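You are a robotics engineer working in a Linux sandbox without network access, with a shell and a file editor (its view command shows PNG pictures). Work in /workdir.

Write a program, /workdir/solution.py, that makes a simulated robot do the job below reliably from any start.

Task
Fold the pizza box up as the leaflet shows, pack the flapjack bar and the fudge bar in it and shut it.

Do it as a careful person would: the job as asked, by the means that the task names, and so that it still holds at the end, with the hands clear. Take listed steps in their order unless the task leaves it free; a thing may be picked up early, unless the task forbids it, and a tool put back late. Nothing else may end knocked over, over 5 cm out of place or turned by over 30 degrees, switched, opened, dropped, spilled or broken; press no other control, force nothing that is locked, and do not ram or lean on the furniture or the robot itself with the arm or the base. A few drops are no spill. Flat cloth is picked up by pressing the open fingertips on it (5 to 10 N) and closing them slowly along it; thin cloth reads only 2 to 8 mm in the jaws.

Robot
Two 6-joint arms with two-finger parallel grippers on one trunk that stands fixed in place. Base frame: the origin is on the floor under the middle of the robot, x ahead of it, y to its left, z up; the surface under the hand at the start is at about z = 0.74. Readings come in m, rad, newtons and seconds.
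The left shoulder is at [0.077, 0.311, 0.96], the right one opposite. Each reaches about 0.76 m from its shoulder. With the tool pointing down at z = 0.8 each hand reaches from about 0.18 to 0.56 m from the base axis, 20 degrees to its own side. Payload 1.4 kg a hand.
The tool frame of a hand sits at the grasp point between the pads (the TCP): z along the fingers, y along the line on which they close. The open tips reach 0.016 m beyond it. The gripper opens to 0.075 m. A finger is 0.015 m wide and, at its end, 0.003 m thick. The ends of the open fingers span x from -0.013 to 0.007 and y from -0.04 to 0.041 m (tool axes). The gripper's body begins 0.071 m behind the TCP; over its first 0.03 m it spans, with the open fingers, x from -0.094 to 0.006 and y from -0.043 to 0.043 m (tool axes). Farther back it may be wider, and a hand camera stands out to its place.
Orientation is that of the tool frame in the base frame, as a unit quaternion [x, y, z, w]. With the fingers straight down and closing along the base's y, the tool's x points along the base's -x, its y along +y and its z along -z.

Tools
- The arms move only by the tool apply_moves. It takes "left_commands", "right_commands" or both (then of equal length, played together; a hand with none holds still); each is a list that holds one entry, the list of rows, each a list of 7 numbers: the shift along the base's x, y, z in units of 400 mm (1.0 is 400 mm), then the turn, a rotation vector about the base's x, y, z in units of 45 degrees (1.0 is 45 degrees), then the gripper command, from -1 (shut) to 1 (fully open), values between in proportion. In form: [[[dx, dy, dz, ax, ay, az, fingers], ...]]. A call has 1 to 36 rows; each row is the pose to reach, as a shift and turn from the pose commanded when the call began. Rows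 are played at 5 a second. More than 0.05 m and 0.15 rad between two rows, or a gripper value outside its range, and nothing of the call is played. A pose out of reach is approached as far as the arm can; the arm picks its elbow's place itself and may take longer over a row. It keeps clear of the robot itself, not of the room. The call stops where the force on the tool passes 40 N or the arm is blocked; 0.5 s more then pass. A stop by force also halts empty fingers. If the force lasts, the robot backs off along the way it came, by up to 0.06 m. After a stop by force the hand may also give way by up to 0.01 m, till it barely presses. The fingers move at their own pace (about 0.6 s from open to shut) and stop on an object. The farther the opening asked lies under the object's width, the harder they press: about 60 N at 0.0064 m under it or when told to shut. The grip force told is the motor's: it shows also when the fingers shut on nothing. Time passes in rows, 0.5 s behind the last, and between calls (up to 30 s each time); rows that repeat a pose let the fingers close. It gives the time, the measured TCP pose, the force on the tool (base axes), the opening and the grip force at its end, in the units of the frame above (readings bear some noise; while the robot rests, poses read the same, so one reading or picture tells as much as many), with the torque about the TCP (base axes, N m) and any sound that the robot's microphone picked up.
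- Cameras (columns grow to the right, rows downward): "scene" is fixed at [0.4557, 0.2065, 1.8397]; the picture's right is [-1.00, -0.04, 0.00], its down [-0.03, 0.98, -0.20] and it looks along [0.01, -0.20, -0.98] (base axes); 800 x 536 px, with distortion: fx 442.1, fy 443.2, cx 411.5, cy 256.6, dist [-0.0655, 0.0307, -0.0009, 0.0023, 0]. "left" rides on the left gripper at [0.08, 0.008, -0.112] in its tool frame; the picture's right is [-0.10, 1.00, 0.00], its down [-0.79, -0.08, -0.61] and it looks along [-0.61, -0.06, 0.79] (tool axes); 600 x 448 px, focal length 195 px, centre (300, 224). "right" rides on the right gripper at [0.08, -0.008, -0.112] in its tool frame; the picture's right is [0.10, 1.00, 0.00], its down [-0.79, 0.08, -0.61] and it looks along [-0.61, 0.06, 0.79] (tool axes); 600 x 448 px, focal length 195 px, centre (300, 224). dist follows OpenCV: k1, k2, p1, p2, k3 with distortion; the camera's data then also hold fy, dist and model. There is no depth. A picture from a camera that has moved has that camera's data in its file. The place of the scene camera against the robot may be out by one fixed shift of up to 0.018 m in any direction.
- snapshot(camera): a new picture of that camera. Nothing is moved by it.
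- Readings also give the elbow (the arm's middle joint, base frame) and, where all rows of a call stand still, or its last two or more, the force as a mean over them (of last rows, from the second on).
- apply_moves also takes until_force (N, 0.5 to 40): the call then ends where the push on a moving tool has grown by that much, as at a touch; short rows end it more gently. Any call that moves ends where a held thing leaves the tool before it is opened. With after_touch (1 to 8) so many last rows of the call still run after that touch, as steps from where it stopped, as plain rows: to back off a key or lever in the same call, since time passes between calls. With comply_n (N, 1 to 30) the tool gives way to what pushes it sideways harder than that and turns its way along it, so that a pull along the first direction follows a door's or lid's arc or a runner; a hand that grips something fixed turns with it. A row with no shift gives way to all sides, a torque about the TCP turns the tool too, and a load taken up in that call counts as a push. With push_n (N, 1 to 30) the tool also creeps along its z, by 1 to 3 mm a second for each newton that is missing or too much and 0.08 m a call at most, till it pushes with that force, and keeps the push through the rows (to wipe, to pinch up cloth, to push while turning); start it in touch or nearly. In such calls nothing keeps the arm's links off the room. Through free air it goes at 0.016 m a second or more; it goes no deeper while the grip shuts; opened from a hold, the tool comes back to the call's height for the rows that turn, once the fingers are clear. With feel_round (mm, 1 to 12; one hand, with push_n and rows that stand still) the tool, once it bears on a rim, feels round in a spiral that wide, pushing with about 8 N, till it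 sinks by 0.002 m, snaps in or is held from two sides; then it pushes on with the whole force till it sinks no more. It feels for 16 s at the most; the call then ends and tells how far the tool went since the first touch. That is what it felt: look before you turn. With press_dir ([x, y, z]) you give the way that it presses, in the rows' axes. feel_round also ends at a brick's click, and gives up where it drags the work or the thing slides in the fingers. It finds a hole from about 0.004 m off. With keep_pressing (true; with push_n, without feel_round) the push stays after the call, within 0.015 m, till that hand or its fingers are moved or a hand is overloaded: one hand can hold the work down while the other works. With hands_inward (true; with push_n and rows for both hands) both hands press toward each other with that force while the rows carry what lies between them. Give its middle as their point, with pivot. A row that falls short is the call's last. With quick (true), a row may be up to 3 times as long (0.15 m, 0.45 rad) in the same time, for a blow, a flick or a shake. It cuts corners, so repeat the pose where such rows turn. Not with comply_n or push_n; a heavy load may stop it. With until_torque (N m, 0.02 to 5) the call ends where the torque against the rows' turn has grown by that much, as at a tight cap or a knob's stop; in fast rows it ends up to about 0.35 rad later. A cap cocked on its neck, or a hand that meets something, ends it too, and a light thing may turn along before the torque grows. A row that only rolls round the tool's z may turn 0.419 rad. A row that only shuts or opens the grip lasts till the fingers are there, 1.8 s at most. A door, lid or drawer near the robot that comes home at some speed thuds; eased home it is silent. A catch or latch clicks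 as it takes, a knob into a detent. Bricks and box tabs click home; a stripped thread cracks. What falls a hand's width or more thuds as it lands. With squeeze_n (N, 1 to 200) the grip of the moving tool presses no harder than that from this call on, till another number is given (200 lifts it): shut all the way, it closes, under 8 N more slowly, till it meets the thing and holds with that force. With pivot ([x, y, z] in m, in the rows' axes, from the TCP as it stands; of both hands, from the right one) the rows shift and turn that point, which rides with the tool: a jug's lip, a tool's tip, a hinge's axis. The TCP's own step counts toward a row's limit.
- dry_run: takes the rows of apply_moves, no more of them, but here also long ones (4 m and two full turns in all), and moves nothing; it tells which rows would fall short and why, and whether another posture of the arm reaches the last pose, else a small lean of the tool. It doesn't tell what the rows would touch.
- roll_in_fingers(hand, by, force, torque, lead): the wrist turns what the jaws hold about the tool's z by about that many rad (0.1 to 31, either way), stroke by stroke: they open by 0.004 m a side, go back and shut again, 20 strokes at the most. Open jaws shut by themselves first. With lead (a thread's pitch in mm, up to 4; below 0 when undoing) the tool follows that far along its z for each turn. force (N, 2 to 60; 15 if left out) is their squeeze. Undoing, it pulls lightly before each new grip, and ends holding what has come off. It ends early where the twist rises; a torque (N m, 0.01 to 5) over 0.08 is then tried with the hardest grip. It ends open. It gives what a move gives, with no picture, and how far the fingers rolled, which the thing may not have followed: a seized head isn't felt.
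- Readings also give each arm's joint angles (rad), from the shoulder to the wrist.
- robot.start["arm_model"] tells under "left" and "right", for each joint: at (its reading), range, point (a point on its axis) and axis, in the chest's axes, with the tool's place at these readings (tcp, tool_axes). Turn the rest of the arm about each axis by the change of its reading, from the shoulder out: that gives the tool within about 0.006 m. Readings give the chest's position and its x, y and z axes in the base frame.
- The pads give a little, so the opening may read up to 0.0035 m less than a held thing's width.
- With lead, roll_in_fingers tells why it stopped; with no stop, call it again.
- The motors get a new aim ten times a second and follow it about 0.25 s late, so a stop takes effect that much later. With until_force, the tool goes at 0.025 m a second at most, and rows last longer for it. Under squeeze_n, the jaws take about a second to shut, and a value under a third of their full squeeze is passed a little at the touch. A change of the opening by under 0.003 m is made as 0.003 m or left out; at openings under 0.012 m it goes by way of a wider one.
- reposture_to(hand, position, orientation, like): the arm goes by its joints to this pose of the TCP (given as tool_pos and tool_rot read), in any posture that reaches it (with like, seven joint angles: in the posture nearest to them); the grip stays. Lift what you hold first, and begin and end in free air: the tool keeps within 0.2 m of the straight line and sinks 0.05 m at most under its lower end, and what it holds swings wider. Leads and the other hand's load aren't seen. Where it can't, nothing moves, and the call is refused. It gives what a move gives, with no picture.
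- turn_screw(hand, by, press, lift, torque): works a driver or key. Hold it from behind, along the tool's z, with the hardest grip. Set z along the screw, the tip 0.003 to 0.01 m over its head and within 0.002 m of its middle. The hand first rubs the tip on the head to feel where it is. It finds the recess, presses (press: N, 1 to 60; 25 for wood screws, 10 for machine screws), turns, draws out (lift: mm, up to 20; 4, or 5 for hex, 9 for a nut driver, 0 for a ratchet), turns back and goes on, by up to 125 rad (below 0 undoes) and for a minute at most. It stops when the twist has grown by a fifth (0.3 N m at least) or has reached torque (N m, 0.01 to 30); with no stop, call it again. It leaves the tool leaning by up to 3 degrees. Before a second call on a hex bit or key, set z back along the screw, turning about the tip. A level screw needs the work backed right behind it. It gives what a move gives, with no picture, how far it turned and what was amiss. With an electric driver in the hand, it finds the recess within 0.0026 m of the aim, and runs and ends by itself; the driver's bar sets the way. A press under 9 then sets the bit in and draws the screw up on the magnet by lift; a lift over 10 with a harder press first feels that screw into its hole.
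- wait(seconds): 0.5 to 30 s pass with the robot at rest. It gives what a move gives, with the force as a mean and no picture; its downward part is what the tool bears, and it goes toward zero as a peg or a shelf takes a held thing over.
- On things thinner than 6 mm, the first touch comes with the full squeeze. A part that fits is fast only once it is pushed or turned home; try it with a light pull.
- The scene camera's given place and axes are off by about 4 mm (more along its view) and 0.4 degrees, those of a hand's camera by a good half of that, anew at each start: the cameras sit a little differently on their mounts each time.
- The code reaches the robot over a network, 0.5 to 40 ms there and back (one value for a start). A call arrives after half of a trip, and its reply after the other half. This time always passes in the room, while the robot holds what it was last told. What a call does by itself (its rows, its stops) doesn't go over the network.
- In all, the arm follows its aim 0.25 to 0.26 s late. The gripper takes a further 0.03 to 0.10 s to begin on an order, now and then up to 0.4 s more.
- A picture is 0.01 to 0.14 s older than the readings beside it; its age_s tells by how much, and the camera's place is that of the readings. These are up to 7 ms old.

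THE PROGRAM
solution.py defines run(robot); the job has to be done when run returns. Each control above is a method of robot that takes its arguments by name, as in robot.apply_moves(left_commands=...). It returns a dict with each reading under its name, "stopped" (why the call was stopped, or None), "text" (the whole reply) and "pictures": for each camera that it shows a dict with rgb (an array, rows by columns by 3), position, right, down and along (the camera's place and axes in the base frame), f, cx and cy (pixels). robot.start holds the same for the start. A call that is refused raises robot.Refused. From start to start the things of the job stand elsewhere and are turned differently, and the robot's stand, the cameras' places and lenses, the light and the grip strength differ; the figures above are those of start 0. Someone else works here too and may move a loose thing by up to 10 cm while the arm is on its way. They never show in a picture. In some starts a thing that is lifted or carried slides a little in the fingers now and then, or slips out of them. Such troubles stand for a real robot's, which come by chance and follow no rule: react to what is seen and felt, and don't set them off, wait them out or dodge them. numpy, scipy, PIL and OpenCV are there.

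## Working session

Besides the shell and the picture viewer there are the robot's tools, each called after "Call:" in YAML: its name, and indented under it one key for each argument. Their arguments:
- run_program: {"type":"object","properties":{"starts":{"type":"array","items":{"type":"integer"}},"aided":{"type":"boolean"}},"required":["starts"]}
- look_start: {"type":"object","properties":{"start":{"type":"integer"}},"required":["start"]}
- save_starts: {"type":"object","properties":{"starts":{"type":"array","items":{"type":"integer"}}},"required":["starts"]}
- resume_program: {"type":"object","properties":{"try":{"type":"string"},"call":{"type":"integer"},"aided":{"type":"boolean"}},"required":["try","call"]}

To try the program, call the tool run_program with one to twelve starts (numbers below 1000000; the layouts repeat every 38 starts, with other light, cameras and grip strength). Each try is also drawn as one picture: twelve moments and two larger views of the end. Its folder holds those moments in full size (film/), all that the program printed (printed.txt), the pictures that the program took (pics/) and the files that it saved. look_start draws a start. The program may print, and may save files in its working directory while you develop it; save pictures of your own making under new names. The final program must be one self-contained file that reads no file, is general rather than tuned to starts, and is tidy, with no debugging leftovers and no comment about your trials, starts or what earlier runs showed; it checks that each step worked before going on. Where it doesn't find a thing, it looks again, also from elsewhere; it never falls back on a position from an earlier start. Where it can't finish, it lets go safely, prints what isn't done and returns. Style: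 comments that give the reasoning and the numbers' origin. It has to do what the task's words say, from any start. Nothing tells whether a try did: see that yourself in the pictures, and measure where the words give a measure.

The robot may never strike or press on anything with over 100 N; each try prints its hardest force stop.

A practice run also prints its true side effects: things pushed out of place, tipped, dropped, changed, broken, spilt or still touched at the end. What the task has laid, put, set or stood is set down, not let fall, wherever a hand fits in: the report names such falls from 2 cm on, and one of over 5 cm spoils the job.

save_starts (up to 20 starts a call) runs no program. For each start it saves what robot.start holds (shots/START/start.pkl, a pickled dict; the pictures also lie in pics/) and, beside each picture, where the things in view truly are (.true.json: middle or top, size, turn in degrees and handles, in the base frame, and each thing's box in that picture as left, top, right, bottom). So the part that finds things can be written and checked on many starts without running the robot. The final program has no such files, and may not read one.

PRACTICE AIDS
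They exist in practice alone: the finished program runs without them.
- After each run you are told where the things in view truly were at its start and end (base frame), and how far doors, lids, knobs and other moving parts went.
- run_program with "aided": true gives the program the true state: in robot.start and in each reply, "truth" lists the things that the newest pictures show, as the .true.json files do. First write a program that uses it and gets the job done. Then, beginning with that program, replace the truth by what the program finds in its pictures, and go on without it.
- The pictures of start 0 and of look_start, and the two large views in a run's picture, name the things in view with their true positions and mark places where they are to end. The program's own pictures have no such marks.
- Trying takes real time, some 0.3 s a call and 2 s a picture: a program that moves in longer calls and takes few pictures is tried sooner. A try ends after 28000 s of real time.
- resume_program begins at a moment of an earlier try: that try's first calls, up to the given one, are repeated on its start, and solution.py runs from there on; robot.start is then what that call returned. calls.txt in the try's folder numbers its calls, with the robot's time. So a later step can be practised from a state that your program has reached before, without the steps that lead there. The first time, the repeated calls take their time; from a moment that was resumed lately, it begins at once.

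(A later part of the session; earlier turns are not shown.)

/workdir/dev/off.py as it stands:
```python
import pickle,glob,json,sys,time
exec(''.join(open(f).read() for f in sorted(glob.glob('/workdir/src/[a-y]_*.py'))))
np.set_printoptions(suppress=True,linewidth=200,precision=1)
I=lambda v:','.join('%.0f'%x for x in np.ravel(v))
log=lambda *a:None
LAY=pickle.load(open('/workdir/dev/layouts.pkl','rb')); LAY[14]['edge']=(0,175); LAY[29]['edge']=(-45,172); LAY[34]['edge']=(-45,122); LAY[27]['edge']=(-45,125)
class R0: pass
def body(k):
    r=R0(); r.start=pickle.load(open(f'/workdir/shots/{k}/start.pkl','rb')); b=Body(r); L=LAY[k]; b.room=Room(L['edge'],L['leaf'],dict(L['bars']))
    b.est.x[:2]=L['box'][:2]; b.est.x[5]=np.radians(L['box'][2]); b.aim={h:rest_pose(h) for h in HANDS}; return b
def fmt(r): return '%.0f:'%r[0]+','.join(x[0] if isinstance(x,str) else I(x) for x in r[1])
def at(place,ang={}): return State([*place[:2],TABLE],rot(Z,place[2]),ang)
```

```bash
cd /workdir && cat src/c_see.py src/h_lid.py src/i_bars.py
```

```text
ANC=np.zeros((len(NAMES),len(HINGES)))
for _i,_n in enumerate(NAMES):
    while PANELS[_n][0]: ANC[_i,HINGES.index(_n)]=1; _n=PANELS[_n][0]
def bil(im,q):
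    return cv2.remap(im,q[...,0].astype(np.float32),q[...,1].astype(np.float32),cv2.INTER_LINEAR,borderMode=cv2.BORDER_REPLICATE)
class View:
    def __init__(s,pic,hue=25.):
        s.pic=pic; p,s.R=cam_of(pic); s.p=p*1000
        im=cv2.GaussianBlur(pic['rgb'].astype(np.float32),(0,0),0.7)+4
        a=np.log(im[...,0]/im[...,1]); b=np.log(im[...,1]/im[...,2])
        s.h,s.sat,s.val=np.degrees(np.arctan2(a,b)),np.hypot(a,b),im.max(-1); s.sethue(hue)
        s.lum=np.log(im[...,:2].mean(-1)+6)
    def sethue(s,hue):
        s.hue=hue; d=s.h-hue
        s.card=(ramp(d,-34,-10)*ramp(-d,-27,-13)*ramp(s.sat,0.14,0.28)*ramp(s.val,45,80)).astype(np.float32)
        s.grey=(1-ramp(s.sat,0.12,0.2)*ramp(s.val,45,75)).astype(np.float32)
    def px(s,P): return pix(s.pic,(P-s.p)@s.R)
    def inside(s,q,m=2):
        H,W=s.card.shape; return (q[...,0]>m)&(q[...,0]<W-1-m)&(q[...,1]>m)&(q[...,1]<H-1-m)
class State:
    def __init__(s,c,R,ang=None): s.c=np.array(c,float); s.R=np.array(R); s.ang={n:0. for n in HINGES}; s.ang.update(ang or {})
    def copy(s): return State(s.c,s.R,s.ang)
    def frames(s): return {n:(s.R@R,s.c+s.R@t) for n,(R,t) in frames(s.ang).items()}
def outline(st,vw,F=None):
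    "edge samples that show in this view"
    F=F or st.frames(); idx=SAMP[:,0].astype(int)
    Rs=np.array([F[n][0] for n in NAMES])[idx]; ts=np.array([F[n][1] for n in NAMES])[idx]
    P=ts+Rs[:,:,0]*SAMP[:,1:2]+Rs[:,:,1]*SAMP[:,2:3]; Tn=Rs[:,:,0]*SAMP[:,3:4]+Rs[:,:,1]*SAMP[:,4:5]
    N=Rs[:,:,2]; O=np.cross(Tn,N); D=P-vw.p; dist=np.linalg.norm(D,axis=1)
    M=np.cross(Tn,D); M/=np.linalg.norm(M,axis=1)[:,None]+1e-9; M*=np.where((M*O).sum(1)<0,-1,1)[:,None]
    ok=(D@vw.R[:,2]>0.25*dist)&vw.inside(vw.px(P))
    P,Tn,N,O,D,dist,M,idx=(x[ok] for x in(P,Tn,N,O,D,dist,M,idx))
    H=hits(F,vw.p,D-0.6*O); H[idx,np.arange(len(idx))]=np.inf
    ok=H.min(0)>1-4/dist
    E=P+N*np.sign((N*M).sum(1))[:,None]*THICK/2
    gap=np.maximum(3.5,3*dist/vw.pic['f'])
    Hb=hits(F,vw.p,E+M*gap[:,None]-vw.p); behind=Hb.min(0); bi=Hb.argmin(0)
    Nb=np.array([F[n][0][:,2] for n in NAMES])[bi]
    sil=~np.isfinite(behind)
    ok&=sil|(abs((Nb*N).sum(1))<0.9)|((behind-1)*dist>25)
    E,Tn,M,idx,sil=(x[ok] for x in(E,Tn,M,idx,sil))
    q=vw.px(E); t=vw.px(E+Tn*0.5)-q; tl=np.linalg.norm(t,axis=1); t/=tl[:,None]+1e-9
    n=np.c_[t[:,1],-t[:,0]]; n*=np.sign(((vw.px(E+M*0.5)-q)*n).sum(1))[:,None]
    return E,q,t,n,idx,sil,tl*2
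def _ridges(step=6.):
    out=[]
    def add(panel,a,b,flat):
        a,b=np.array(a,float),np.array(b,float); L=np.linalg.norm(b-a); k=max(1,int(L/step))
        for s in (np.arange(k)+0.5)/k: out.append((NAMES.index(panel),*(a+(b-a)*s),*((b-a)/L),flat))
    for s,n in((1,'+'),(-1,'-')):
        add('base',(85.6,32*s),(85.6,62*s),('front',))
        add('base',(-85,86.6*s),(85,86.6*s),('side'+n,)); add('lid',(-305,82*s),(-155,82*s),('wing'+n,))
        add('front',(95,88.3*s),(142,88.3*s),('front','side'+n,'fear'+n)); add('back',(-95,88.3*s),(-142,88.3*s),('back','side'+n,'bear'+n))
        add('side'+n,(88.2,92*s),(88.2,134*s),('fear'+n,)); add('side'+n,(-88.2,92*s),(-88.2,134*s),('bear'+n,))
    add('base',(-91.6,-82),(-91.6,82),('back',)); add('back',(-144.6,-78),(-144.6,78),('lid',)); add('lid',(-317.6,-73),(-317.6,73),('flap',))
    return np.array([o[:5] for o in out]),np.array([[n in o[5] for n in HINGES] for o in out])
RIDGE,RFLAT=_ridges()
def creases(st,vw,F):
    ok=~(RFLAT&(abs(np.array([st.ang[n] for n in HINGES]))>8)).any(1); S=RIDGE[ok]; idx=S[:,0].astype(int)
    Rs=np.array([F[n][0] for n in NAMES])[idx]; ts=np.array([F[n][1] for n in NAMES])[idx]
    P=ts+Rs[:,:,0]*S[:,1:2]+Rs[:,:,1]*S[:,2:3]+Rs[:,:,2]*THICK/2; Tn=Rs[:,:,0]*S[:,3:4]+Rs[:,:,1]*S[:,4:5]
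    D=P-vw.p; dist=np.linalg.norm(D,axis=1)
    ok=(D@vw.R[:,2]>0.25*dist)&vw.inside(vw.px(P))&(-(D*Rs[:,:,2]).sum(1)>0.3*dist)&(dist<1.6*vw.pic['f'])
    ok[ok]=hits(F,vw.p,D[ok]).min(0)>0.999
    P,Tn,idx=P[ok],Tn[ok],idx[ok]
    q=vw.px(P); t=vw.px(P+Tn*0.5)-q; tl=np.linalg.norm(t,axis=1); t/=tl[:,None]+1e-9
    return P,q,t,np.c_[t[:,1],-t[:,0]],idx,np.zeros(len(q),bool),tl*2
def match_crease(vw,q,t,n,rng):
    s=np.arange(-rng-5,rng+6.); Q=q[:,None,None]+n[:,None,None]*s[None,:,None,None]+t[:,None,None]*np.arange(-4,5,2.)[None,None,:,None]
    Q=Q.reshape(len(q),-1,2); get=lambda im:bil(im,Q).reshape(len(q),len(s),5).mean(2)
    C,L=get(vw.card),get(vw.lum); sh=lambda A,k:A[:,5+k:A.shape[1]-5+k]
    mid=(sh(L,-1)+2*sh(L,0)+sh(L,1))/4; a,b=(sh(L,-5)+sh(L,-4))/2-mid,(sh(L,5)+sh(L,4))/2-mid
    r=(a+b)/2*np.minimum(sh(C,-5),sh(C,5)); ss=s[5:-5]
    k=np.clip(r.argmax(1),1,len(ss)-2); i=np.arange(len(q)); both=np.minimum(a,b)[i,k]
    a,b,c=r[i,k-1],r[i,k],r[i,k+1]; den=a-2*b+c
    d=ss[k]+np.clip(np.where(den<-1e-6,0.5*(a-c)/np.minimum(den,-1e-6),0),-1,1)
    return d,(b>0.035)&(both>0.02)&(b>=a)&(b>=c)&vw.inside(q+n*d[:,None],6)
def measure(st,vw,F,rng):
    E,q,t,n,idx,sil,ppm=outline(st,vw,F)
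    if len(q)<3: return None
    A=[E,q,n,idx,sil,ppm,*match(vw,q,t,n,sil,rng)]
    if rng<=12:
        E,q,t,n,idx,sil,ppm=creases(st,vw,F)
        if len(q): A=[np.concatenate(x) for x in zip(A,[E,q,n,idx,sil,ppm,*match_crease(vw,q,t,n,rng)])]
    return A
def match(vw,q,t,n,sil,rng):
    s=np.arange(-rng-3,rng+4.); Q=q[:,None,None]+n[:,None,None]*s[None,:,None,None]+t[:,None,None]*np.array([-1.5,0,1.5])[None,None,:,None]
    Q=Q.reshape(len(q),-1,2); get=lambda im:bil(im,Q).reshape(len(q),len(s),3).mean(2)
    C,L,G=get(vw.card),get(vw.lum),get(vw.grey)
    sh=lambda A,k:A[:,3+k:A.shape[1]-3+k]
    step=(sh(C,-3)+2*sh(C,-2)+3*sh(C,-1)-3*sh(C,1)-2*sh(C,2)-sh(C,3))/6
    step*=1-np.maximum(sh(G,2),sh(G,3))*0.9
    inner=np.minimum(abs(sh(L,-2)+2*sh(L,-1)-2*sh(L,1)-sh(L,2))/3/0.15,3)**0.5*np.minimum(sh(C,-3),sh(C,3))*0.6
    r=np.where(sil[:,None],step,inner); ss=s[3:-3]
    k=np.clip((r*np.exp(-0.25*(ss/rng)**2)).argmax(1),1,len(ss)-2); i=np.arange(len(q))
    a,b,c=r[i,k-1],r[i,k],r[i,k+1]; den=a-2*b+c
    d=ss[k]+np.clip(np.where(den<-1e-6,0.5*(a-c)/np.minimum(den,-1e-6),0),-1,1)
    good=(b>np.where(sil,0.4,0.35))&vw.inside(q+n*d[:,None],4)&(b>=a)&(b>=c)
    return d,good
NB=6+len(HINGES)
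def box_state(y): return State(y[:3],turn(y[3:6]),dict(zip(HINGES,np.degrees(y[6:NB]))))
def box_from(y): return State(y[:3],turn([y[3],y[4],0])@turn([0,0,y[5]]),dict(zip(HINGES,np.degrees(y[6:NB]))))
def fit(vw,y0,C,p0,R0,pivot,ranges,start=None):
    """y: box place, tilt and yaw, creases, camera shift and turn about the pivot; prior y0, C"""
    y=y0.copy() if start is None else start.copy(); L=np.linalg.cholesky(C+np.eye(len(y))*1e-12); A=np.eye(len(y)); share=count=miss=0
    for rng in ranges:
        st=box_from(y); dR=turn(y[NB+3:]); vw.R=dR@R0; vw.p=pivot+y[NB:NB+3]+dR@(p0-pivot)
        F=st.frames(); M=measure(st,vw,F,rng)
        if M is None: break
        E,q,n,idx,sil,ppm,d,good=M; seen=bil(vw.grey,(q+n*2)[None])[0]<0.5
        count=int((good&(abs(d)<1.5)).sum()); share=(good&(abs(d)<1.5)&sil).sum()/max((sil&seen).sum(),1)
        miss=int((sil&seen&~(good&(abs(d)<2))).sum())
        if good.sum()<8: break
        E,q,n,idx,sil,d,ppm=(x[good] for x in(E,q,n,idx,sil,d,ppm))
        ax=np.array([F[k][0]@cross([*PANELS[k][2],0],Z) for k in HINGES]); pv=np.array([F[k][1]+F[k][0]@[*PANELS[k][1],0] for k in HINGES])
        g=np.stack([((vw.px(E+e*0.2)-q)*n).sum(1)*5 for e in np.eye(3)],1)
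        J=np.c_[g,np.cross(E-st.c,g),(np.cross(ax[None],E[:,None]-pv[None])*g[:,None]).sum(2)*ANC[idx],-g,-np.cross(E-pivot-y[NB:NB+3],g)]@L
        w=np.where(sil,1,0.4)*np.clip(ppm*5/6,0.1,1)/(1.5**2+(0.7*np.linalg.norm(g,axis=1))**2)*min(1,6/rng)
        x0=np.linalg.solve(L,y-y0); x=np.zeros(len(y))
        for c in (1.0,0.7,0.5,0.4):
            ww=w/(1+((d-J@x)/max(c*rng,1.2))**2)**2; A=J.T@(J*ww[:,None])+np.eye(len(y))
            x=np.linalg.solve(A,J.T@(ww*d)-x0)
        y=y+L@x
    dR=turn(y[NB+3:]); vw.R=dR@R0; vw.p=pivot+y[NB:NB+3]+dR@(p0-pivot)
    vw.count,vw.share,vw.miss=count,share,miss; vw.score=count-0.5*miss-0.7*np.sum(np.linalg.solve(L,y-y0)**2)
    return y,L@np.linalg.inv(A)@L.T
def scan(vw,y,i,mean,sd):
    """The angle of crease i that fits the picture best, the rest being as in y, and how far off other angles lie that fit about as well."""
    angles=np.arange(max(mean-2.8*sd,-1.0),min(mean+2.8*sd,2.4),0.045); scores=-1.25*((angles-mean)/sd)**2; y=y.copy()
    for k,y[i] in enumerate(angles):
        E,q,t,n,idx,sil,ppm=outline(box_from(y),vw)
        if len(q)<3: continue
        d,good=match(vw,q,t,n,sil,3); hit=good&(abs(d)<2); shows=hit|(bil(vw.grey,(q+n*2)[None])[0]<0.5)
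        scores[k]+=(np.where(sil,np.where(hit,1,-1),np.where(hit,0.7,-0.4))*np.clip(ppm*5/6,0.1,1))[shows].sum()
    best=angles[scores.argmax()]; w=np.exp((scores-scores.max())/2.5)
    return best,np.sqrt(w@(angles-best)**2/w.sum())
# ---------------------------------------------------------------- the back wall and the lid
def raised(total): return {'back':min(total,90),'lid':max(total-90,0)}
def wing_pose(st,total,goal,name,h,sign,reach,first,last,w=24,out=0,pull=0):
    """The jaws astride a standing wing. They close along the back crease, so the wing may pivot between the pads as the lid rises."""
    F,t=with_angles(st,{**raised(total),name:90}).frames()[name]; p=t+F@[-144.6-reach-pull,np.sign(PANELS[name][1][1])*(82+26),0]
    y=st.R[:,1]*sign; R=rot(st.R[:,1],first+(last-first)*total/goal)@np.array([cross(y,-Z),y,-Z]).T
    return Pt(p-R[:,2]*out,R,w,(-3,0,4),-F[:,0]*pull/3)
def plan_raise(b,st,goal,draws=100):
    stages=(0,goal/2,goal); cards=[Card(with_angles(st,raised(a))) for a in stages]
    def keys(name,*how):
        return [(wing_pose(st,0,goal,name,*how,w=36,out=50),cards[0],()),*((wing_pose(st,a,goal,name,*how,w=10),c,(name,'flap')) for a,c in zip(stages,cards)),(wing_pose(st,goal*0.55,goal,name,*how,w=30,out=50),Card(with_angles(st,raised(goal*0.55))),())]
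    def plan(h):
        score,(name,*how)=search(lambda name,*x:rate(b,h,keys(name,h,*x))-0.2*x[3]-0.03*x[2],['wing+','wing-'],[1,-1],(100,138),(-35,15),(-15,45),draws=2*draws)
        return score,[h,name]+how,keys(name,h,*how),((-35,40),(-55,55),0)
    return best_pair(b,st,[plan(h) for h in HANDS],draws)
def raise_lid(b,plan,goal):
    """Crease the back wall: lift the lid by a wing, keep it up, and let it back until the crease is slack."""
    _,(h,name,*how),hold=plan; take_hold(b,h,hold)
    def pose(a,**k): return wing_pose(st,a,goal,name,h,*how,**k)
    st=b.est.box(); b.travel(h,pose(0,w=36,out=50)); st=observe(b,h)
    shift=follow(b,h,[pose(0,w=36,out=25)],step=14); shift=follow(b,h,[pose(0,w=30)],shift*0.8,step=10); shut=pose(0,w=0).but(shift*0.5)
    b.go(h,shut,shut,shut,shut,step=3,squeeze_n=8); rep(b,h,'grasp'); last=0
    for a in np.linspace(0,goal,5)[1:]:
        if b.width(h)<1.2: break
        shift=follow(b,h,[pose(t,w=0,pull=4) for t in np.linspace(last,a,6)[1:]],shift*0.7,step=14,most=14); last=a; rep(b,h,'%.0f'%a)
    else: b.wait(5)
    b.go(h,*(pose(a,w=0,pull=2) for a in np.linspace(last,last*0.55,10)[1:]),step=16,again=1,carry_on=True); rep(b,h,'back')
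    b.go(h,pose(last*0.55,w=26),pose(last*0.55,w=30,out=50),step=14,squeeze_n=200,again=1,carry_on=True)
    review(b,h,{'back':(5,45),'lid':(-5,5)},{'back':(-2,8),name:(40,100)})
def lid_pose(J,total,lean,gap=0,push=0):
    """Shut fingers behind the lid: under its front edge at first, then sliding down to its middle."""
    face=max(total,104+lean)
    tip=arc(53,min(total,90))+arc(173,total)-arc(np.interp(total,[10,40,70,115],[32,40,42,93]),face)+arc(1.3+3*np.cos(np.radians(face-90-lean)),face-90)
    return J.pose(0,(tip[0]+gap,max(tip[1],5)),lean,0,arc(push,total+90))
def overhang(st):
    """How far outside the lid the fingers must come down: beyond the flap, and beyond a back wall that leans out."""
    back,total=np.radians([st.ang['back'],min(lid_angle(st),90)])
    return 38+45*max(np.cos(np.radians(lid_angle(st)+st.ang['flap'])),0)+53*max(np.cos(back)-np.cos(total),0)
def lid_angle(st): return st.ang['back']+st.ang['lid']
def plan_swing(b,st,h,draws=100):
    now=min(lid_angle(st),140); stages=[a for a in(70,110,130) if a>now-6]; cards=[Card(st)]+[Card(with_angles(st,raised(a))) for a in stages]
    def keys(sign,along,pitch,lean):
        J=Jaws(st,'back',h,sign,along,pitch); first=lid_pose(J,now-6,lean,gap=overhang(st))
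        return [(first.but(Z*65),cards[0],()),(first,cards[0],())]+[(lid_pose(J,a,lean),c,NAMES) for a,c in zip(stages,cards[1:])]
    score,how=search(lambda *x:rate(b,h,keys(*x))-0.1*abs(x[1])-0.03*abs(x[2])-0.3*abs(x[3]+40),[1,-1],(-30,30),(-45,45),(-48,-32),draws=2*draws)
    value=min(score,plan_tuck(b,st,OTHER[h],obstacle(b.balls(h,lid_pose(Jaws(st,'back',h,*how[:3]),165,how[3]))),draws//2)[0]) if score>-15 else score
    return value,[h]+how,keys(*how),RIM
def plan_shut(b,st,draws=100): return best_pair(b,st,[plan_swing(b,st,h,draws) for h in HANDS],draws)
def tuck_pose(J,rise,flap,arm,gap=0,push=0):
    """Shut fingers on the flap's outer face, `arm` from its crease, while the lid stands `rise` degrees above level."""
    tip=[-183.2,53]+arc(173,rise)+arc(arm,rise-flap)+arc(3.8+gap,rise-flap+90)
    return J.pose(0,tip,-16,0,arc(-push,rise-flap+90))
def plan_tuck(b,st,h,other,draws=150):
    now=st.ang['flap']; stages=((21,now,34),(21,111,29),(11,101,29)); cards=[Card(with_angles(st,{**raised(180-e),'flap':a})) for e,a,_ in stages]
    def score(sign,along,pitch):
        J=Jaws(st,'front',h,sign,along,pitch)
        keys=[(tuck_pose(J,*stages[0],gap=25),cards[0],())]+[(tuck_pose(J,*a),c,('flap','lid','top','inner','front')) for a,c in zip(stages,cards)]
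        return rate(b,h,keys,other)-0.15*abs(along)-0.05*abs(pitch)
    return search(score,[1,-1],(-25,25),(-45,45),draws=draws)
AJAR=({'back':(35,75),'lid':(25,70),'flap':(35,75)},{'back':(84,92),'lid':(70,86),'flap':(20,100)},{'back':(5,50),'lid':(-5,20),'flap':(35,75)})
def shut_lid(b,plan):
    """Swing the lid over with one hand, turn its flap down with the other, and press it home."""
    _,(*how,lean),hold=plan; h=how[0]; g=OTHER[h]; take_hold(b,h,hold)
    st=b.est.box(); b.travel(h,lid_pose(Jaws(st,'back',*how),min(lid_angle(st),140)-6,lean,gap=overhang(st)).but(Z*65))
    st=observe(b,h); K=Jaws(st,'back',*how); now=min(lid_angle(st),140)-6
    def pose(a,**k): return lid_pose(K,a,lean,**k)
    shift=follow(b,h,[pose(now,gap=overhang(st))],step=14); shift=follow(b,h,[pose(now)],shift*0.7,step=10); rep(b,h,'under')
    for a in(40,70,110,130,159):
        if a>150: b.holding.pop(g); pt=b.aim[g].but(f=(0,0,0)); b.go(g,pt,pt.but(st.R@[15,0,10]),pt.but(st.R@[60,0,40]),step=20)
        if a>now: shift=follow(b,h,[pose(t,push=1) for t in np.linspace(now,a,int((a-now)/5)+2)[1:]],shift*0.7,step=14 if a<150 else 7,most=10); now=a; rep(b,h,str(a))
    for n,a in raised(159).items(): b.est.expect(n,a,3)
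    b.doubts=()
    b.est.loosen(place=4,yaw=1.5,creases=1.5); ends=list(AJAR)
    try: tuck_flap(b,g,lambda a,push:pose(a,push=push).but(shift)); ends.insert(0,{'back':(86,91),'lid':(87,95),'flap':(86,92)})
    except Stuck as why: log('tuck:',why); b.go(h,*(pose(a) for a in range(150,100,-10)),step=14)
    b.go(h,b.aim[h].but(Z*3,f=(0,0,0)),b.aim[h].but(Z*75,f=(0,0,0)),step=10); b.wait(5); b.doubts=AJAR; review(b,h,*ends)
def tuck_flap(b,g,lid):
    """While the other hand keeps the lid 21 degrees open, push the flap upright; then both go down until the front wall has it."""
    h=OTHER[g]; st=b.est.box(); value,how=plan_tuck(b,st,g,obstacle(b.balls(h),b.balls(h,lid(170,0)))); log('tuck',fmt((value,how)))
    b.travel(g,tuck_pose(Jaws(st,'front',g,*how),21,st.ang['flap'],34,gap=30))
    st=observe(b,g,steady=False); J=Jaws(st,'front',g,*how); rise=180-lid_angle(st); now=st.ang['flap']
    pt=tuck_pose(J,rise,now,34,gap=6); shift=settle(b,g,pt,follow(b,g,[pt],step=12)); rep(b,g,'on')
    def pose(t): return tuck_pose(J,rise,now+(rise+90-now)*t,34-5*t,gap=-3*t,push=0.5+3.5*t)
    for t in(0.5,1):
        shift=follow(b,g,[pose(k) for k in np.linspace(t-0.5,t,4)],shift*0.8,step=5,most=10); rep(b,g,str(t))
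    shift=settle(b,g,pose(1),shift,most=12); rep(b,g,'set'); steps=np.linspace(rise,11,6)[1:]
    b.play({g:[tuck_pose(J,e,e+90,29,gap=-3,push=4).but(shift) for e in steps],h:[lid(180-e,2) for e in steps]},again=1); rep(b,g,'in'); rep(b,h,'in')
    b.go(h,lid(174,3),step=3); rep(b,h,'deeper')
    b.go(g,tuck_pose(J,11,101,29,gap=6).but(Z*3),tuck_pose(J,11,101,29,gap=40).but(Z*40),step=10)
    pt=lid(180,9); b.go(h,pt,pt,pt,step=3,again=1); rep(b,h,'home'); b.wait(4); b.go(h,lid(178,0),step=10)
# ---------------------------------------------------------------- the bars
def bar_pose(place,floor,h,sign,along,pitch,slant,w,up=0):
    """The jaws across a bar that lies at (x, y, heading), the lower fingertip 3 mm above what it lies on."""
    a=heading(place[2]); y=cross(Z,a)*sign; R=rot(a,slant)@rot(y,pitch)@np.array([cross(y,-Z),y,-Z]).T
    low=(SHUT[:,:3]@R[2]+SHUT[:,4]*BAR[1]/2*R[2,1]-SHUT[:,3]).min(); at=np.array([-2.,0,9])
    return Pt([*(place[:2]+a[:2]*along),floor+3-low+at@R[2]+up],R,w,at)
def in_box(st,place):
    """A place in the room as seen in the box's frame."""
    return np.array([*((np.array([*place[:2],0])-st.c)@st.R)[:2],place[2]-place_of(st)[2]])
def in_room(st,spot): return np.array([*(st.c+st.R@[*spot[:2],0])[:2],spot[2]+place_of(st)[2]])
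def bar_rim(place,wider=0):
    """Points round a bar's outline at the table's height."""
    corners=np.array(rectangle(BAR[0],BAR[1]+2*wider)[0]); P=np.linspace(corners,np.roll(corners,1,0),5).reshape(-1,2)
    return np.c_[P,0*P[:,0]]@rot(Z,place[2]).T+[*place[:2],TABLE]
def to_walls(spot):
    """The least distance from a bar in the box to a wall; the rolled front takes 10 mm off the floor."""
    P=bar_rim(spot); return min(82-P[:,0].max(),87+P[:,0].min(),85-abs(P[:,1]).max())
def free_slots(b):
    """Places for a bar, side by side with the other one, with 12 mm between them for a finger. 34 mm off the middle leaves as much room to the wall."""
    def free(spot): return all(beyond(bar_rim(spot,12),block([*p[:2],TABLE],p[2],BAR/2)).min()>0 for p in b.packed.values())
    slots=([(*arc(off,a)-[2,0],a+90) for off in(34,39,44)] for a in(0,90,180,270))
    return [spot for row in slots for spot in list(filter(free,row))[:1]]
def plan_bar(b,st,name,draws=100):
    card=Card(st); lies=np.array(b.room.bars[name],float); slots=free_slots(b); floor=TABLE+THICK
    def score(h,slot,flip,*how):
        goal=in_room(st,slot)+[0,0,flip]; m=np.inf
        for pt,touch in((bar_pose(lies,TABLE,h,*how,OPEN),('base','lid','back')),(bar_pose(goal,floor,h,*how,60),('base',)),(bar_pose(goal,floor,h,*how,60,up=75),()),(bar_pose(lies,TABLE,h,*how,OPEN,up=40),())):
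            m=min(m,b.spare(h,pt,card,touch,bar=name))
            if m<-15: break
        return min(m,8)-0.04*abs(how[2])-0.3*abs(how[3])-0.15*abs(how[1])
    return max((search(score,[h],slots,[0,180],[1,-1],(-25,25),(-60,60),(-12,12),draws=2*draws) for h in HANDS),key=lambda f:f[0])
def note_bar(b,name,place):
    """Book a bar as packed if it lies well inside the box and leaves room for the other one."""
    spot=in_box(b.est.box(),place); b.room.bars.pop(name,None); b.packed[name]=spot
    if to_walls(spot)<5 or len(b.packed)<2 and not free_slots(b): del b.packed[name]; b.room.bars[name]=place
def seek_bar(b,name):
    """Look for a bar with the scene camera, then with a hand's camera where it was last."""
    for g in HANDS: make_way(b,g)
    def views():
        yield from scene_views(b)
        for place in filter(np.any,[b.room.bars.get(name,0),place_of(b.est.box())]):
            h=min(HANDS,key=lambda h:abs(shoulder(h)[1]-place[1])); go_to_view(b,h,np.array([*place[:2],TABLE])); yield b.look(h); make_way(b,h)
    for vw in views():
        score,*place=find_bar(vw,name); log('seek',name,'%.2f'%score,I(place),tbar(name))
        if score>0.42: return note_bar(b,name,place)
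    raise Stuck('the %s bar was not found'%name)
def draw_poses(place,h,along,bearing,far,*lean):
    """Shut fingertips on top of a bar, and the same `far` mm nearer to the shoulder."""
    p=np.array([*place[:2],TABLE+BAR[2]])+heading(place[2])*along; R=leaning(h,p,*lean); at=TIP-X*10*ramp(R[2,0],-0.1,0.1)
    return [Pt(p+heading(azimuth(shoulder(h)-p)+bearing)*d,R,0,at) for d in(0,far)]
def plan_draw(b,st,name,draws=100):
    """A bar pulled by a point near one end swings round behind it, into line with the arm, which suits the grasp."""
    card=Card(st); lies=np.array(b.room.bars[name],float); rim=(rim_points(st)@st.R.T+st.c)*[1,1,0]+Z*TABLE
    def score(h,*how):
        start,end=draw_poses(lies,h,*how); m=min(b.spare(h,pt,card,(),bar=name) for pt in(start,end,start.but(Z*35)))
        if m<-15: return m
        P=np.linspace(start.point(),end.point(),4)[1:]-Z*BAR[2]-heading(lies[2])*how[0]/2
        free=min(cdist(P,rim).min(),beyond(P,b.room.solids(name)).min(),b.room.on_table(P).min())-62
        return min(m,6)+0.3*min(free,0)-0.06*max(np.linalg.norm((P[-1]-shoulder(h))[:2])-540,0)-0.05*abs(abs(how[0])-25)-0.02*how[2]
    return max((search(score,[h],(-38,38),(-60,60),(50,180),(15,60),(-35,35),(-112,112),draws=3*draws) for h in HANDS),key=lambda f:f[0])
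def draw_bar(b,name):
    """Bring a bar that is too far off for a grasp nearer. 4 N on its top leaves no dent."""
    value,(h,*how)=plan_draw(b,b.est.box(),name); log('draw %.0f'%value,h,I(how)); let_go(b,h); make_way(b,OTHER[h])
    b.travel(h,draw_poses(b.room.bars[name],h,*how)[0].but(Z*40))
    if sight_bar(b,h,name): b.room.bars[name]+=drag(b,h,*draw_poses(b.room.bars[name],h,*how),4)*[1,1,0]; seek_bar(b,name)
def sight_bar(b,h,name):
    """Measure the bar's place from the hand above it. False if it has been moved, so that the plan no longer holds."""
    score,*place=find_bar(b.look(h),name); lies=np.array(b.room.bars[name],float); log('bar %.2f'%score,I(place),I(lies),tbar(name))
    if score<0.42: seek_bar(b,name); return False
    change=way(lies,place); change[2]=(change[2]+90)%180-90; b.room.bars[name]=lies+change
    return np.linalg.norm(change*[1,1,2])<30
def pack_bar(b,name):
    """Take a bar across its width with 5 N, which leaves no dent, and set it down in the box."""
    plan=plan_bar(b,b.est.box(),name); log(fmt(plan))
    if plan[0]<0.5 and b.tries['pack the '+name]<4: return draw_bar(b,name)
    h,slot,flip,*how=plan[1]; let_go(b,h); make_way(b,OTHER[h]); lies=np.array(b.room.bars[name],float)
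    def pick(w,**k): return bar_pose(lies,TABLE,h,*how,w,**k)
    def put(w,**k): return bar_pose(in_room(b.est.box(),slot)+[0,0,flip],TABLE+THICK,h,*how,w,**k)
    def held(): return abs(b.width(h)-BAR[1])<7
    def carry(*pts,step=14): return b.go(h,*(pt.but(grip=30) for pt in pts),step=step) and held()
    b.travel(h,pick(OPEN,up=60))
    if not sight_bar(b,h,name): return
    lies=b.room.bars[name]
    shift=follow(b,h,[pick(OPEN,up=25)],step=14); follow(b,h,[pick(OPEN)],shift*0.8,step=10); rep(b,h,'down')
    b.go(h,pick(54),step=5); b.go(h,*[pick(48).but(grip=30)]*6,squeeze_n=5); rep(b,h,'grip'); del b.room.bars[name]
    if not held(): b.go(h,pick(OPEN),step=12,squeeze_n=200)
    elif carry(pick(48,up=100)) and carry(*b.route(h,put(48,up=100))[1],step=30):
        b.est.see(b.look(h)); rep(b,h,'over')
        if carry(put(48,up=75),put(48,up=12),put(48,up=-3),put(48,up=-3),step=10) or b.here(h).tcp[2]<TABLE+35:
            rep(b,h,'set'); b.go(h,put(60),put(60),step=12,squeeze_n=200)
    if b.aim[h].grip<40 and held(): carry(pick(48,up=100),pick(48,up=-3),pick(48,up=-3)); b.go(h,pick(60),pick(60),step=12,squeeze_n=200)
    b.go(h,b.aim[h].but(Z*max(TABLE+95-b.aim[h].point()[2],0),w=60),step=12,squeeze_n=200,again=1,carry_on=True); b.room.bars[name]=lies
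    vw=b.look(h); b.est.see(vw); score,*place=find_bar(b.est.view(h,vw.pic,vw.tool),name); log('bar %.2f'%score,I(in_box(b.est.box(),place)),I(slot),tbar(name))
    if score>0.42: note_bar(b,name,place)
    else: seek_bar(b,name)
```

```bash
cd /workdir && cat dev/sum.sh dev/sh.sh dev/mk.sh; sh dev/sum.sh 069 | cut -c1-260 | head -90
```

```text
# brief: steps, troubles, wrong estimates
for d in runs/$1*; do echo == $d; grep -E '^#|STUCK|FAIL|GIVE|only|^shift|^slide|^draw|refind|TILT[5-9]|TILT[1-9][0-9]|blocked|OOR|click|seek' $d/out.txt | sed -E -e 's/ hold .* t/ t/' -e 's/ cpu.*//' -e 's/^(#[^:]*):([lr]),[^ ]*/\1\2/' -e "s/.*(left|right) OOR.*(other arm|body|posture|joint [0-9]).*/OOR \1 \2/" -e 's/^(shift .* -> [^ ]*) .*/\1/' -e 's/.*heard: (.*).\]/\1/' | uniq -c | sed -E 's/^ *1 //; s/^ *([0-9]+) /\1x /' | cut -c1-${2:-80} | tr '\n' ';' | sed 's/  */ /g'; echo; tail -1 $d/printed.txt; done
# sh dev/sh.sh RUNDIR-PREFIX FROM TO : the log of steps FROM..TO, refusals folded
awk -v a=$2 -v b=$3 '/^@/{n=substr($1,2)+0} n>=a&&n<=b' runs/$1/out.txt | awk '/OOR/{k++; if(k>1) next} !/OOR/{if(k>1) print "   (" k " OOR)"; k=0} {print}' | sed -e "s/(row [0-9]*: the arm //" -e 's/ | $//' | cut -c1-${4:-150}
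cd /workdir; cat src/[a-y]_*.py dev/dbg.py dev/e.py > solution.py; python3 -c "import ast;ast.parse(open('solution.py').read())"
== runs/069_start26
#pinch side- 13r t32; v10r FAIL 0.52/168 side-=76 fear-=-1 B393,-173,87 ERR side-:65~18;STUCK the box is not as expected;refind 0.80 392,-176,87 {};pinch side+ only -3;shift 394,-175,86 -> 440,-110,75;#pinch side+ 7r t125;#crease side+ 14l t173;#crease side- 1
Not done: pinch wing+, and what follows it.
== runs/069_start9
#pinch side- 13r t32;#pinch side+ 13r t74;#crease side+ 15l t115;#crease side- 13r t149; v20r FAIL 0.55/184 ERR side+:83~1;STUCK the box is not as expected;refind 0.81 404,-132,26 {};#crease side+ 13r t189;#crease side- 13r t224;13x OOR left other arm;#turn be
Not done: turn fear-, and what follows it.
```

```bash
cd /workdir && sh dev/sum.sh 069 | fold -w 4000
```

```text
== runs/069_start26
#pinch side- 13r t32; v10r FAIL 0.52/168 side-=76 fear-=-1 B393,-173,87 ERR side-:65~18;STUCK the box is not as expected;refind 0.80 392,-176,87 {};pinch side+ only -3;shift 394,-175,86 -> 440,-110,75;#pinch side+ 7r t125;#crease side+ 14l t173;#crease side- 14r t203;#turn bear+ 12r t236;#turn bear- 11r t260;#turn fear+ 13l t300;#turn fear- 9l t336;pinch inner only -7;shift 447,-116,75 -> 425,-125,90;#pinch inner 1r t394;#true side+ 14r t425;#true side- 14r t448;roll the front only -9;shift 428,-138,89 -> 395,-125,82;roll the front only 4;#roll the front 4l t517;click, click;STUCK no clear way for the right arm;#roll the front 4l t589;STUCK no clear way for the right arm;#roll the front 4l t654;STUCK no clear way for the right arm;#roll the front 4l t721;31x OOR right other arm; !! row 2 (left hand): the arm was blocked (arm near th ;pinch wing+ only -15;shift 427,-97,83 -> 515,10,52;#pinch wing+ 13r t848; v76r FAIL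 0.51/232 wing+=43 ERR B-2,0,-3 wing+:61~19;STUCK the box is not as expected;refind 0.93 520,8,56 {};GIVE UP pinch wing+;
Not done: pinch wing+, and what follows it.
== runs/069_start9
#pinch side- 13r t32;#pinch side+ 13r t74;#crease side+ 15l t115;#crease side- 13r t149; v20r FAIL 0.55/184 ERR side+:83~1;STUCK the box is not as expected;refind 0.81 404,-132,26 {};#crease side+ 13r t189;#crease side- 13r t224;13x OOR left other arm;#turn bear+ 9l t272;23x OOR left other arm;STUCK no clear way for the left arm;6x OOR left other arm;#turn bear+ 9l t333;10x OOR left other arm;STUCK the box has moved;#turn bear+ 9l t355;36x OOR left other arm;STUCK no clear way for the left arm;4x OOR left other arm;#turn bear- 9r t407;#turn fear+ 11l t462;#turn fear- 8r t491; v50r FAIL 0.23/87 ERR bear-:88~4;STUCK the box is not as expected;10x OOR left other arm;refind 0.88 440,-104,27 {};GIVE UP turn fear-;
Not done: turn fear-, and what follows it.
```

```bash
cd /workdir && grep -n '^@\|^#' runs/069_start9/out.txt | paste - - | cut -c1-120 | head -30; grep -n "^@" runs/069_start26/out.txt | tail -12 | tr '\n' ' '
```

```text
8:@1 32.0	9:#pinch side- 13:r,-1,1,0  t32 cpu4
18:@2 74.2	19:#pinch side+ 13:r,1,2,0  t74 cpu6
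28:@3 115.2	29:#crease side+ 15:l,1,-44,0,-12 hold -75,-43,0,12,8,-2 t115 cpu9
38:@4 148.9	39:#crease side- 13:r,-1,-37,-1,-11 hold -72,8,0,26,4,-63 t149 cpu11
47:@5 188.8	48:#crease side+ 13:r,1,10,1,-12 hold -75,-2,0,21,25,-25 t189 cpu15
57:@6 223.9	58:#crease side- 13:r,-1,-37,0,-12 hold -75,24,0,14,24,-63 t224 cpu18
80:@7 271.6	81:#turn bear+ 9:l,6,3,-14,18,0 hold 46,-41,0,6,11,15 t272 cpu23
118:@8 332.9	119:#turn bear+ 9:l,11,-10,-29,29,0 hold 125,-35,0,13,3,-53 t333 cpu27
132:@9 354.8	133:#turn bear+ 9:l,9,-1,-21,21,0 hold 65,-50,0,10,7,16 t355 cpu30
181:@10 407.3	182:#turn bear- 9:r,3,-7,76,30,0 hold 102,40,0,20,-9,7 t407 cpu33
192:@11 461.6	193:#turn fear+ 11:l,14,-5,51,30,0 hold -47,3,0,4,-7,-46 t462 cpu38
200:@12 491.4	201:#turn fear- 8:r,18,4,42,25,0 hold -125,14,0,14,-3,-100 t491 cpu41
89:@9 336.3 97:@10 371.8 105:@11 394.2 113:@12 425.3 121:@13 448.0 129:@14 474.3 137:@15 516.9 158:@16 588.9 178:@17 654.5 198:@18 721.4 253:@19 829.7 261:@20 848.1 
```

```bash
cd /workdir && sh dev/sh.sh 069_start9 4 7 170; echo; sh dev/sh.sh 069_start26 15 15 150;  sh dev/sh.sh 069_start26 20 21 150
```

```text
@4 148.9
#crease side- 13:r,-1,-37,-1,-11 hold -72,8,0,26,4,-63 t149 cpu11
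  v19l  0.58/149  ERR side+:83~1
    hold l -75,13,-2 e -3,5,-4 F -2,5,22 w0/41
  v20r FAIL 0.55/184  ERR side+:83~1
STUCK the box is not as expected
refind 0.81 404,-132,26 {}
  v21r  0.81/339  
  v22r  0.91/329  
@5 188.8
#crease side+ 13:r,1,10,1,-12 hold -75,-2,0,21,25,-25 t189 cpu15
  v23l  0.86/296  
    hold l -80,1,-1 e -7,3,-4 F -2,1,20 w0/40
  v24r  0.84/229  
    at130 r 10,63,32 e 0,-1,-1 F 3,4,0 w34/1 | side+=124
    held r 8,48,13 e -1,-8,-11 F 2,5,18 w34/1 | side+=160 fear+=-76 bear+=-76
  v25r  0.91/222 side+=92 fear+=-40 bear+=-40 ERR bear+:-20~14
  v26r  0.62/136  
  v27r  0.75/170  
@6 223.9
#crease side- 13:r,-1,-37,0,-12 hold -75,24,0,14,24,-63 t224 cpu18
   !!  ['left OOR: row 6 would meet the other arm; short by 0.023 m and 0.035 rad)']
   (13 OOR)
  v28l  0.91/276  
    hold l -78,28,-1 e -3,4,-3 F -2,-1,20 w0/40
  v29r  0.62/212  
    at130 r -38,-64,32 e -1,0,-1 F -1,-3,2 w34/1 | side-=125
    held r -38,-49,15 e -2,8,-10 F 2,-7,18 w34/1 | side-=160 fear-=-76 bear-=-76
  v30r  0.60/182 side-=92 fear-=-40 bear-=-40 ERR fear-:-27~8
  v31r  0.77/173  ERR fear-:-34~1
  v32r  0.75/231  ERR fear-:-34~1
@7 271.6
#turn bear+ 9:l,6,3,-14,18,0 hold 46,-41,0,6,11,15 t272 cpu23
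  v33r  0.57/144  ERR fear-:-34~1
    hold r 40,-41,2 e -7,0,-1 F -3,1,19 w0/36
  v34l  0.81/263  ERR fear-:-34~1
   !!  ['left OOR: row 15 would meet the other arm; short by 0.006 m and 0.017 rad)']
   (12 OOR)
    swept l -48,59,20 e 3,-2,6 F 0,-3,1 w0/37 | side+=83 bear+=153
    held l -51,63,10 e 5,3,-1 F 0,6,0 w0/37 | bear+=158
   !!  ['left OOR: row 1 would meet the other arm; short by 0.004 m and 0.017 rad)']
   (11 OOR)
  v35l  0.85/236 bear+=129 ERR fear-:-34~2 bear+:0~5
STUCK no clear way for the left arm
   !!  ['left OOR: row 1 would meet the other arm; short by 0.007 m and 0.035 rad)']

@15 516.9
roll the front only 4
  places 16 best 8
#roll the front 4:l,1,-39,-12,-33 hold -22,50,0,19,7,-1 t517 cpu86
  v55r  0.80/305  
    hold r -27,55,-1 e -6,8,-3 F -2,4,21 w0/39
  v56l  0.81/200  
    80 l 161,-36,52 e 5,3,-7 F 3,2,-2 w0/41 | front=13 top=16 inner=45
    115 l 117,-36,81 e 0,3,1 F 3,0,1 w19/0 | front=48 top=17 inner=47 side-=84 fear-=81
    148 l 74,-36,82 e -3,2,4 F 3,4,2 w60/0 | front=78 inner=48 fear+=88 fear-=88
    180 l 58,-39,55 e -1,0,-5 F 2,3,4 w57/1 | front=88 top=21 inner=80 fear+=89 fear-=89
    205 l 59,-40,40 e 1,-2,-5 F 0,0,4 w38/0 | inner=104
    down l 89,-39,31 e -4,0,11 F 1,0,11 w25/13 | top=28 inner=117 side-=85
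    hard l 94,-42,31 e 1,-3,14 F -4,-3,3 w9/38 | front=91 top=53 inner=124 side+=87 side-=87
    eased l 89,-44,2 e 0,-5,-9 F -2,-1,6 w10/9 | top=57 inner=122
press 1 86,13,52,40,30,-100
  v57r  0.76/200 top=59 inner=120 ERR top:83~2 inner:98~2 side+:93~1
    15 r 85,14,52 e -1,1,-3 F -6,4,17 w2/0 | back=-2 TILT1
   !!  ['heard: click, click']
    30 r 82,16,42 e -4,3,-12 F -5,6,26 w1/0 | top=82 inner=98 side+=89 side-=89 TILT1
STUCK no clear way for the right arm
@20 848.1
#pinch wing+ 13:r,1,-246,0  t848 cpu110
  v72r  0.63/209  
    catch r -248,100,-3 e 1,-2,-2 F 0,4,21 w48/15
    d4 50,44,47 r -256,72,-7 e -6,-6,-3 F 2,2,14 w28/0 | wing+=7
  v73r  0.57/179  
  v74r  0.77/366  
    catch r -248,100,-4 e -2,-2,-2 F 2,4,21 w47/15
    d3 50,37,46 r -249,76,-2 e -3,-4,2 F 2,3,18 w41/15 | wing+=49
  v75r  0.61/189 wing+=23 
    d27 145,46,18 r -253,68,8 e -7,12,12 F 3,5,15 w36/8 | wing+=80 B520,10,55
  v76r FAIL 0.51/232 wing+=43 ERR B-2,0,-3 wing+:61~19
STUCK the box is not as expected
refind 0.93 520,8,56 {}
  v77r  0.71/319  ERR wing+:61~4
  v78r  0.63/285  ERR wing+:50~2
GIVE UP pinch wing+
```

```bash
cd /workdir && ls runs/069_start9 | grep -v '^v\|^ck' ; grep -m3 -n "other arm" runs/069_start9/out.txt | cut -c1-250; ls runs/069_start9/film | head -20; cat dev/tile.py | head -20
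```

```text
calls.txt
film
film.png
out.txt
pics
printed.txt
solution.py
59:   !!  ['left OOR: row 6 (row 6: the arm would meet the other arm; short by 0.023 m and 0.035 rad)']
60:   !!  ['left OOR: row 1 (row 1: the arm would meet the other arm; short by 0.045 m and 0.07 rad)']
61:   !!  ['left OOR: row 1 (row 1: the arm would meet the other arm; short by 0.033 m and 0.052 rad)']
00_0s.png
01_23s.png
02_47s.png
03_82s.png
04_110s.png
05_145s.png
06_177s.png
07_227s.png
08_283s.png
09_374s.png
10_466s.png
11_548s.png
import sys,cv2,numpy as np,os
# tile.py out cols scale files...
out,cols,sc=sys.argv[1],int(sys.argv[2]),float(sys.argv[3])
ims=[]
for f in sys.argv[4:]:
    im=cv2.imread(f); im=cv2.resize(im,None,fx=sc,fy=sc,interpolation=cv2.INTER_AREA if sc<1 else cv2.INTER_CUBIC)
    cv2.putText(im,os.path.basename(f)[:-4],(4,16),0,0.55,(0,255,255),1); ims.append(im)
H=max(i.shape[0] for i in ims);W=max(i.shape[1] for i in ims)
ims=[cv2.copyMakeBorder(i,0,H-i.shape[0],0,W-i.shape[1],0) for i in ims]
while len(ims)%cols: ims.append(np.zeros_like(ims[0]))
cv2.imwrite(out,np.vstack([np.hstack(ims[i:i+cols]) for i in range(0,len(ims),cols)]),[1,92])
```

```bash
cd /workdir && sed -n '150,153p' runs/069_start9/calls.txt | cut -c1-200; ls dev; cat dev/dry.py | head -30
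```

```text
150 306.0 s apply_moves
151 306.7 s apply_moves
152 307.4 s apply_moves
153 308.2 s apply_moves
bound.pkl
brief.sh
chain.py
ck.py
dbg.py
dry.py
e.py
ed.py
fit.py
geo.py
layouts.pkl
leaf.py
lib.py
map0.log
map0.pkl
map1.log
map1.pkl
maps.py
mk.sh
model.py
mont.py
off.py
sh.sh
show.sh
src_old
sum.sh
t1.py
t10.py
t11.py
t12.py
t13.py
t14.py
t15.py
t16.py
t17.py
t18.py
t19.py
t2.py
t20.py
t21.py
t22.py
t23.py
t3.py
t4.py
t5.py
t6.py
t7.py
t8.py
t9.py
tile.py
tmpl.py
top.py
true.py
undef.py
exec(open('/workdir/dev/off.py').read())
# the whole job by the planners alone
out=[]
def setb(b,ang):
    for n,a in ang.items(): b.est.expect(n,a,0.1)
def shift_box(b,goal):
    st=b.est.box(); out.append('SHIFT%s[%.0f]'%(I(goal),(plan_shift if handles(st) else plan_slide)(b,st,goal)[0])); b.est.locate(goal,1); b.holding={}
def fold_flap(b,name,how,least,most): setb(b,{'top':13,'inner':19} if name=='inner' else {name:least+8}); b.holding={}
def hold(b,plan): b.holding={OTHER[plan[1][0]]:plan[2]}
def scoop(b,name,plan,*a): setb(b,{name:90}); hold(b,plan); name[0]=='s' and setb(b,{'fear'+name[-1]:-20,'bear'+name[-1]:-20})
def fold_ear(b,name,plan,*a): setb(b,{name:90 if name[0]=='b' else 82}); hold(b,plan)
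def roll_over(b,plan): setb(b,ROLLED); b.locked=True; b.holding={}
def raise_lid(b,plan,goal): setb(b,{'back':22}); b.holding={}
def pack_bar(b,n):
    r=plan_bar(b,b.est.box(),n); out.append('%.0f'%r[0]+('/draw%.0f'%plan_draw(b,b.est.box(),n)[0] if r[0]<0.5 else '')); b.packed[n]=np.array(r[1][1]); del b.room.bars[n]
def shut_lid(b,plan): setb(b,{'back':90,'lid':90,'flap':90})
def told(b,step,plan):
    w=step.name.split(); out.append(w[0][:2]+w[-1][0]+w[-1][-1]+('%.0f'%plan[0] if plan[0]>=step.good else '(%.0f!)'%plan[0]))
for k in map(int,sys.argv[1:]):
    b=body(k); out.clear(); t=time.process_time()
    try:
        while (s:=next_step(b)): take_step(b,s)
    except Stuck as e: out.append('STUCK')
    print(k,*out,'%.0fs'%(time.process_time()-t),flush=True)
```

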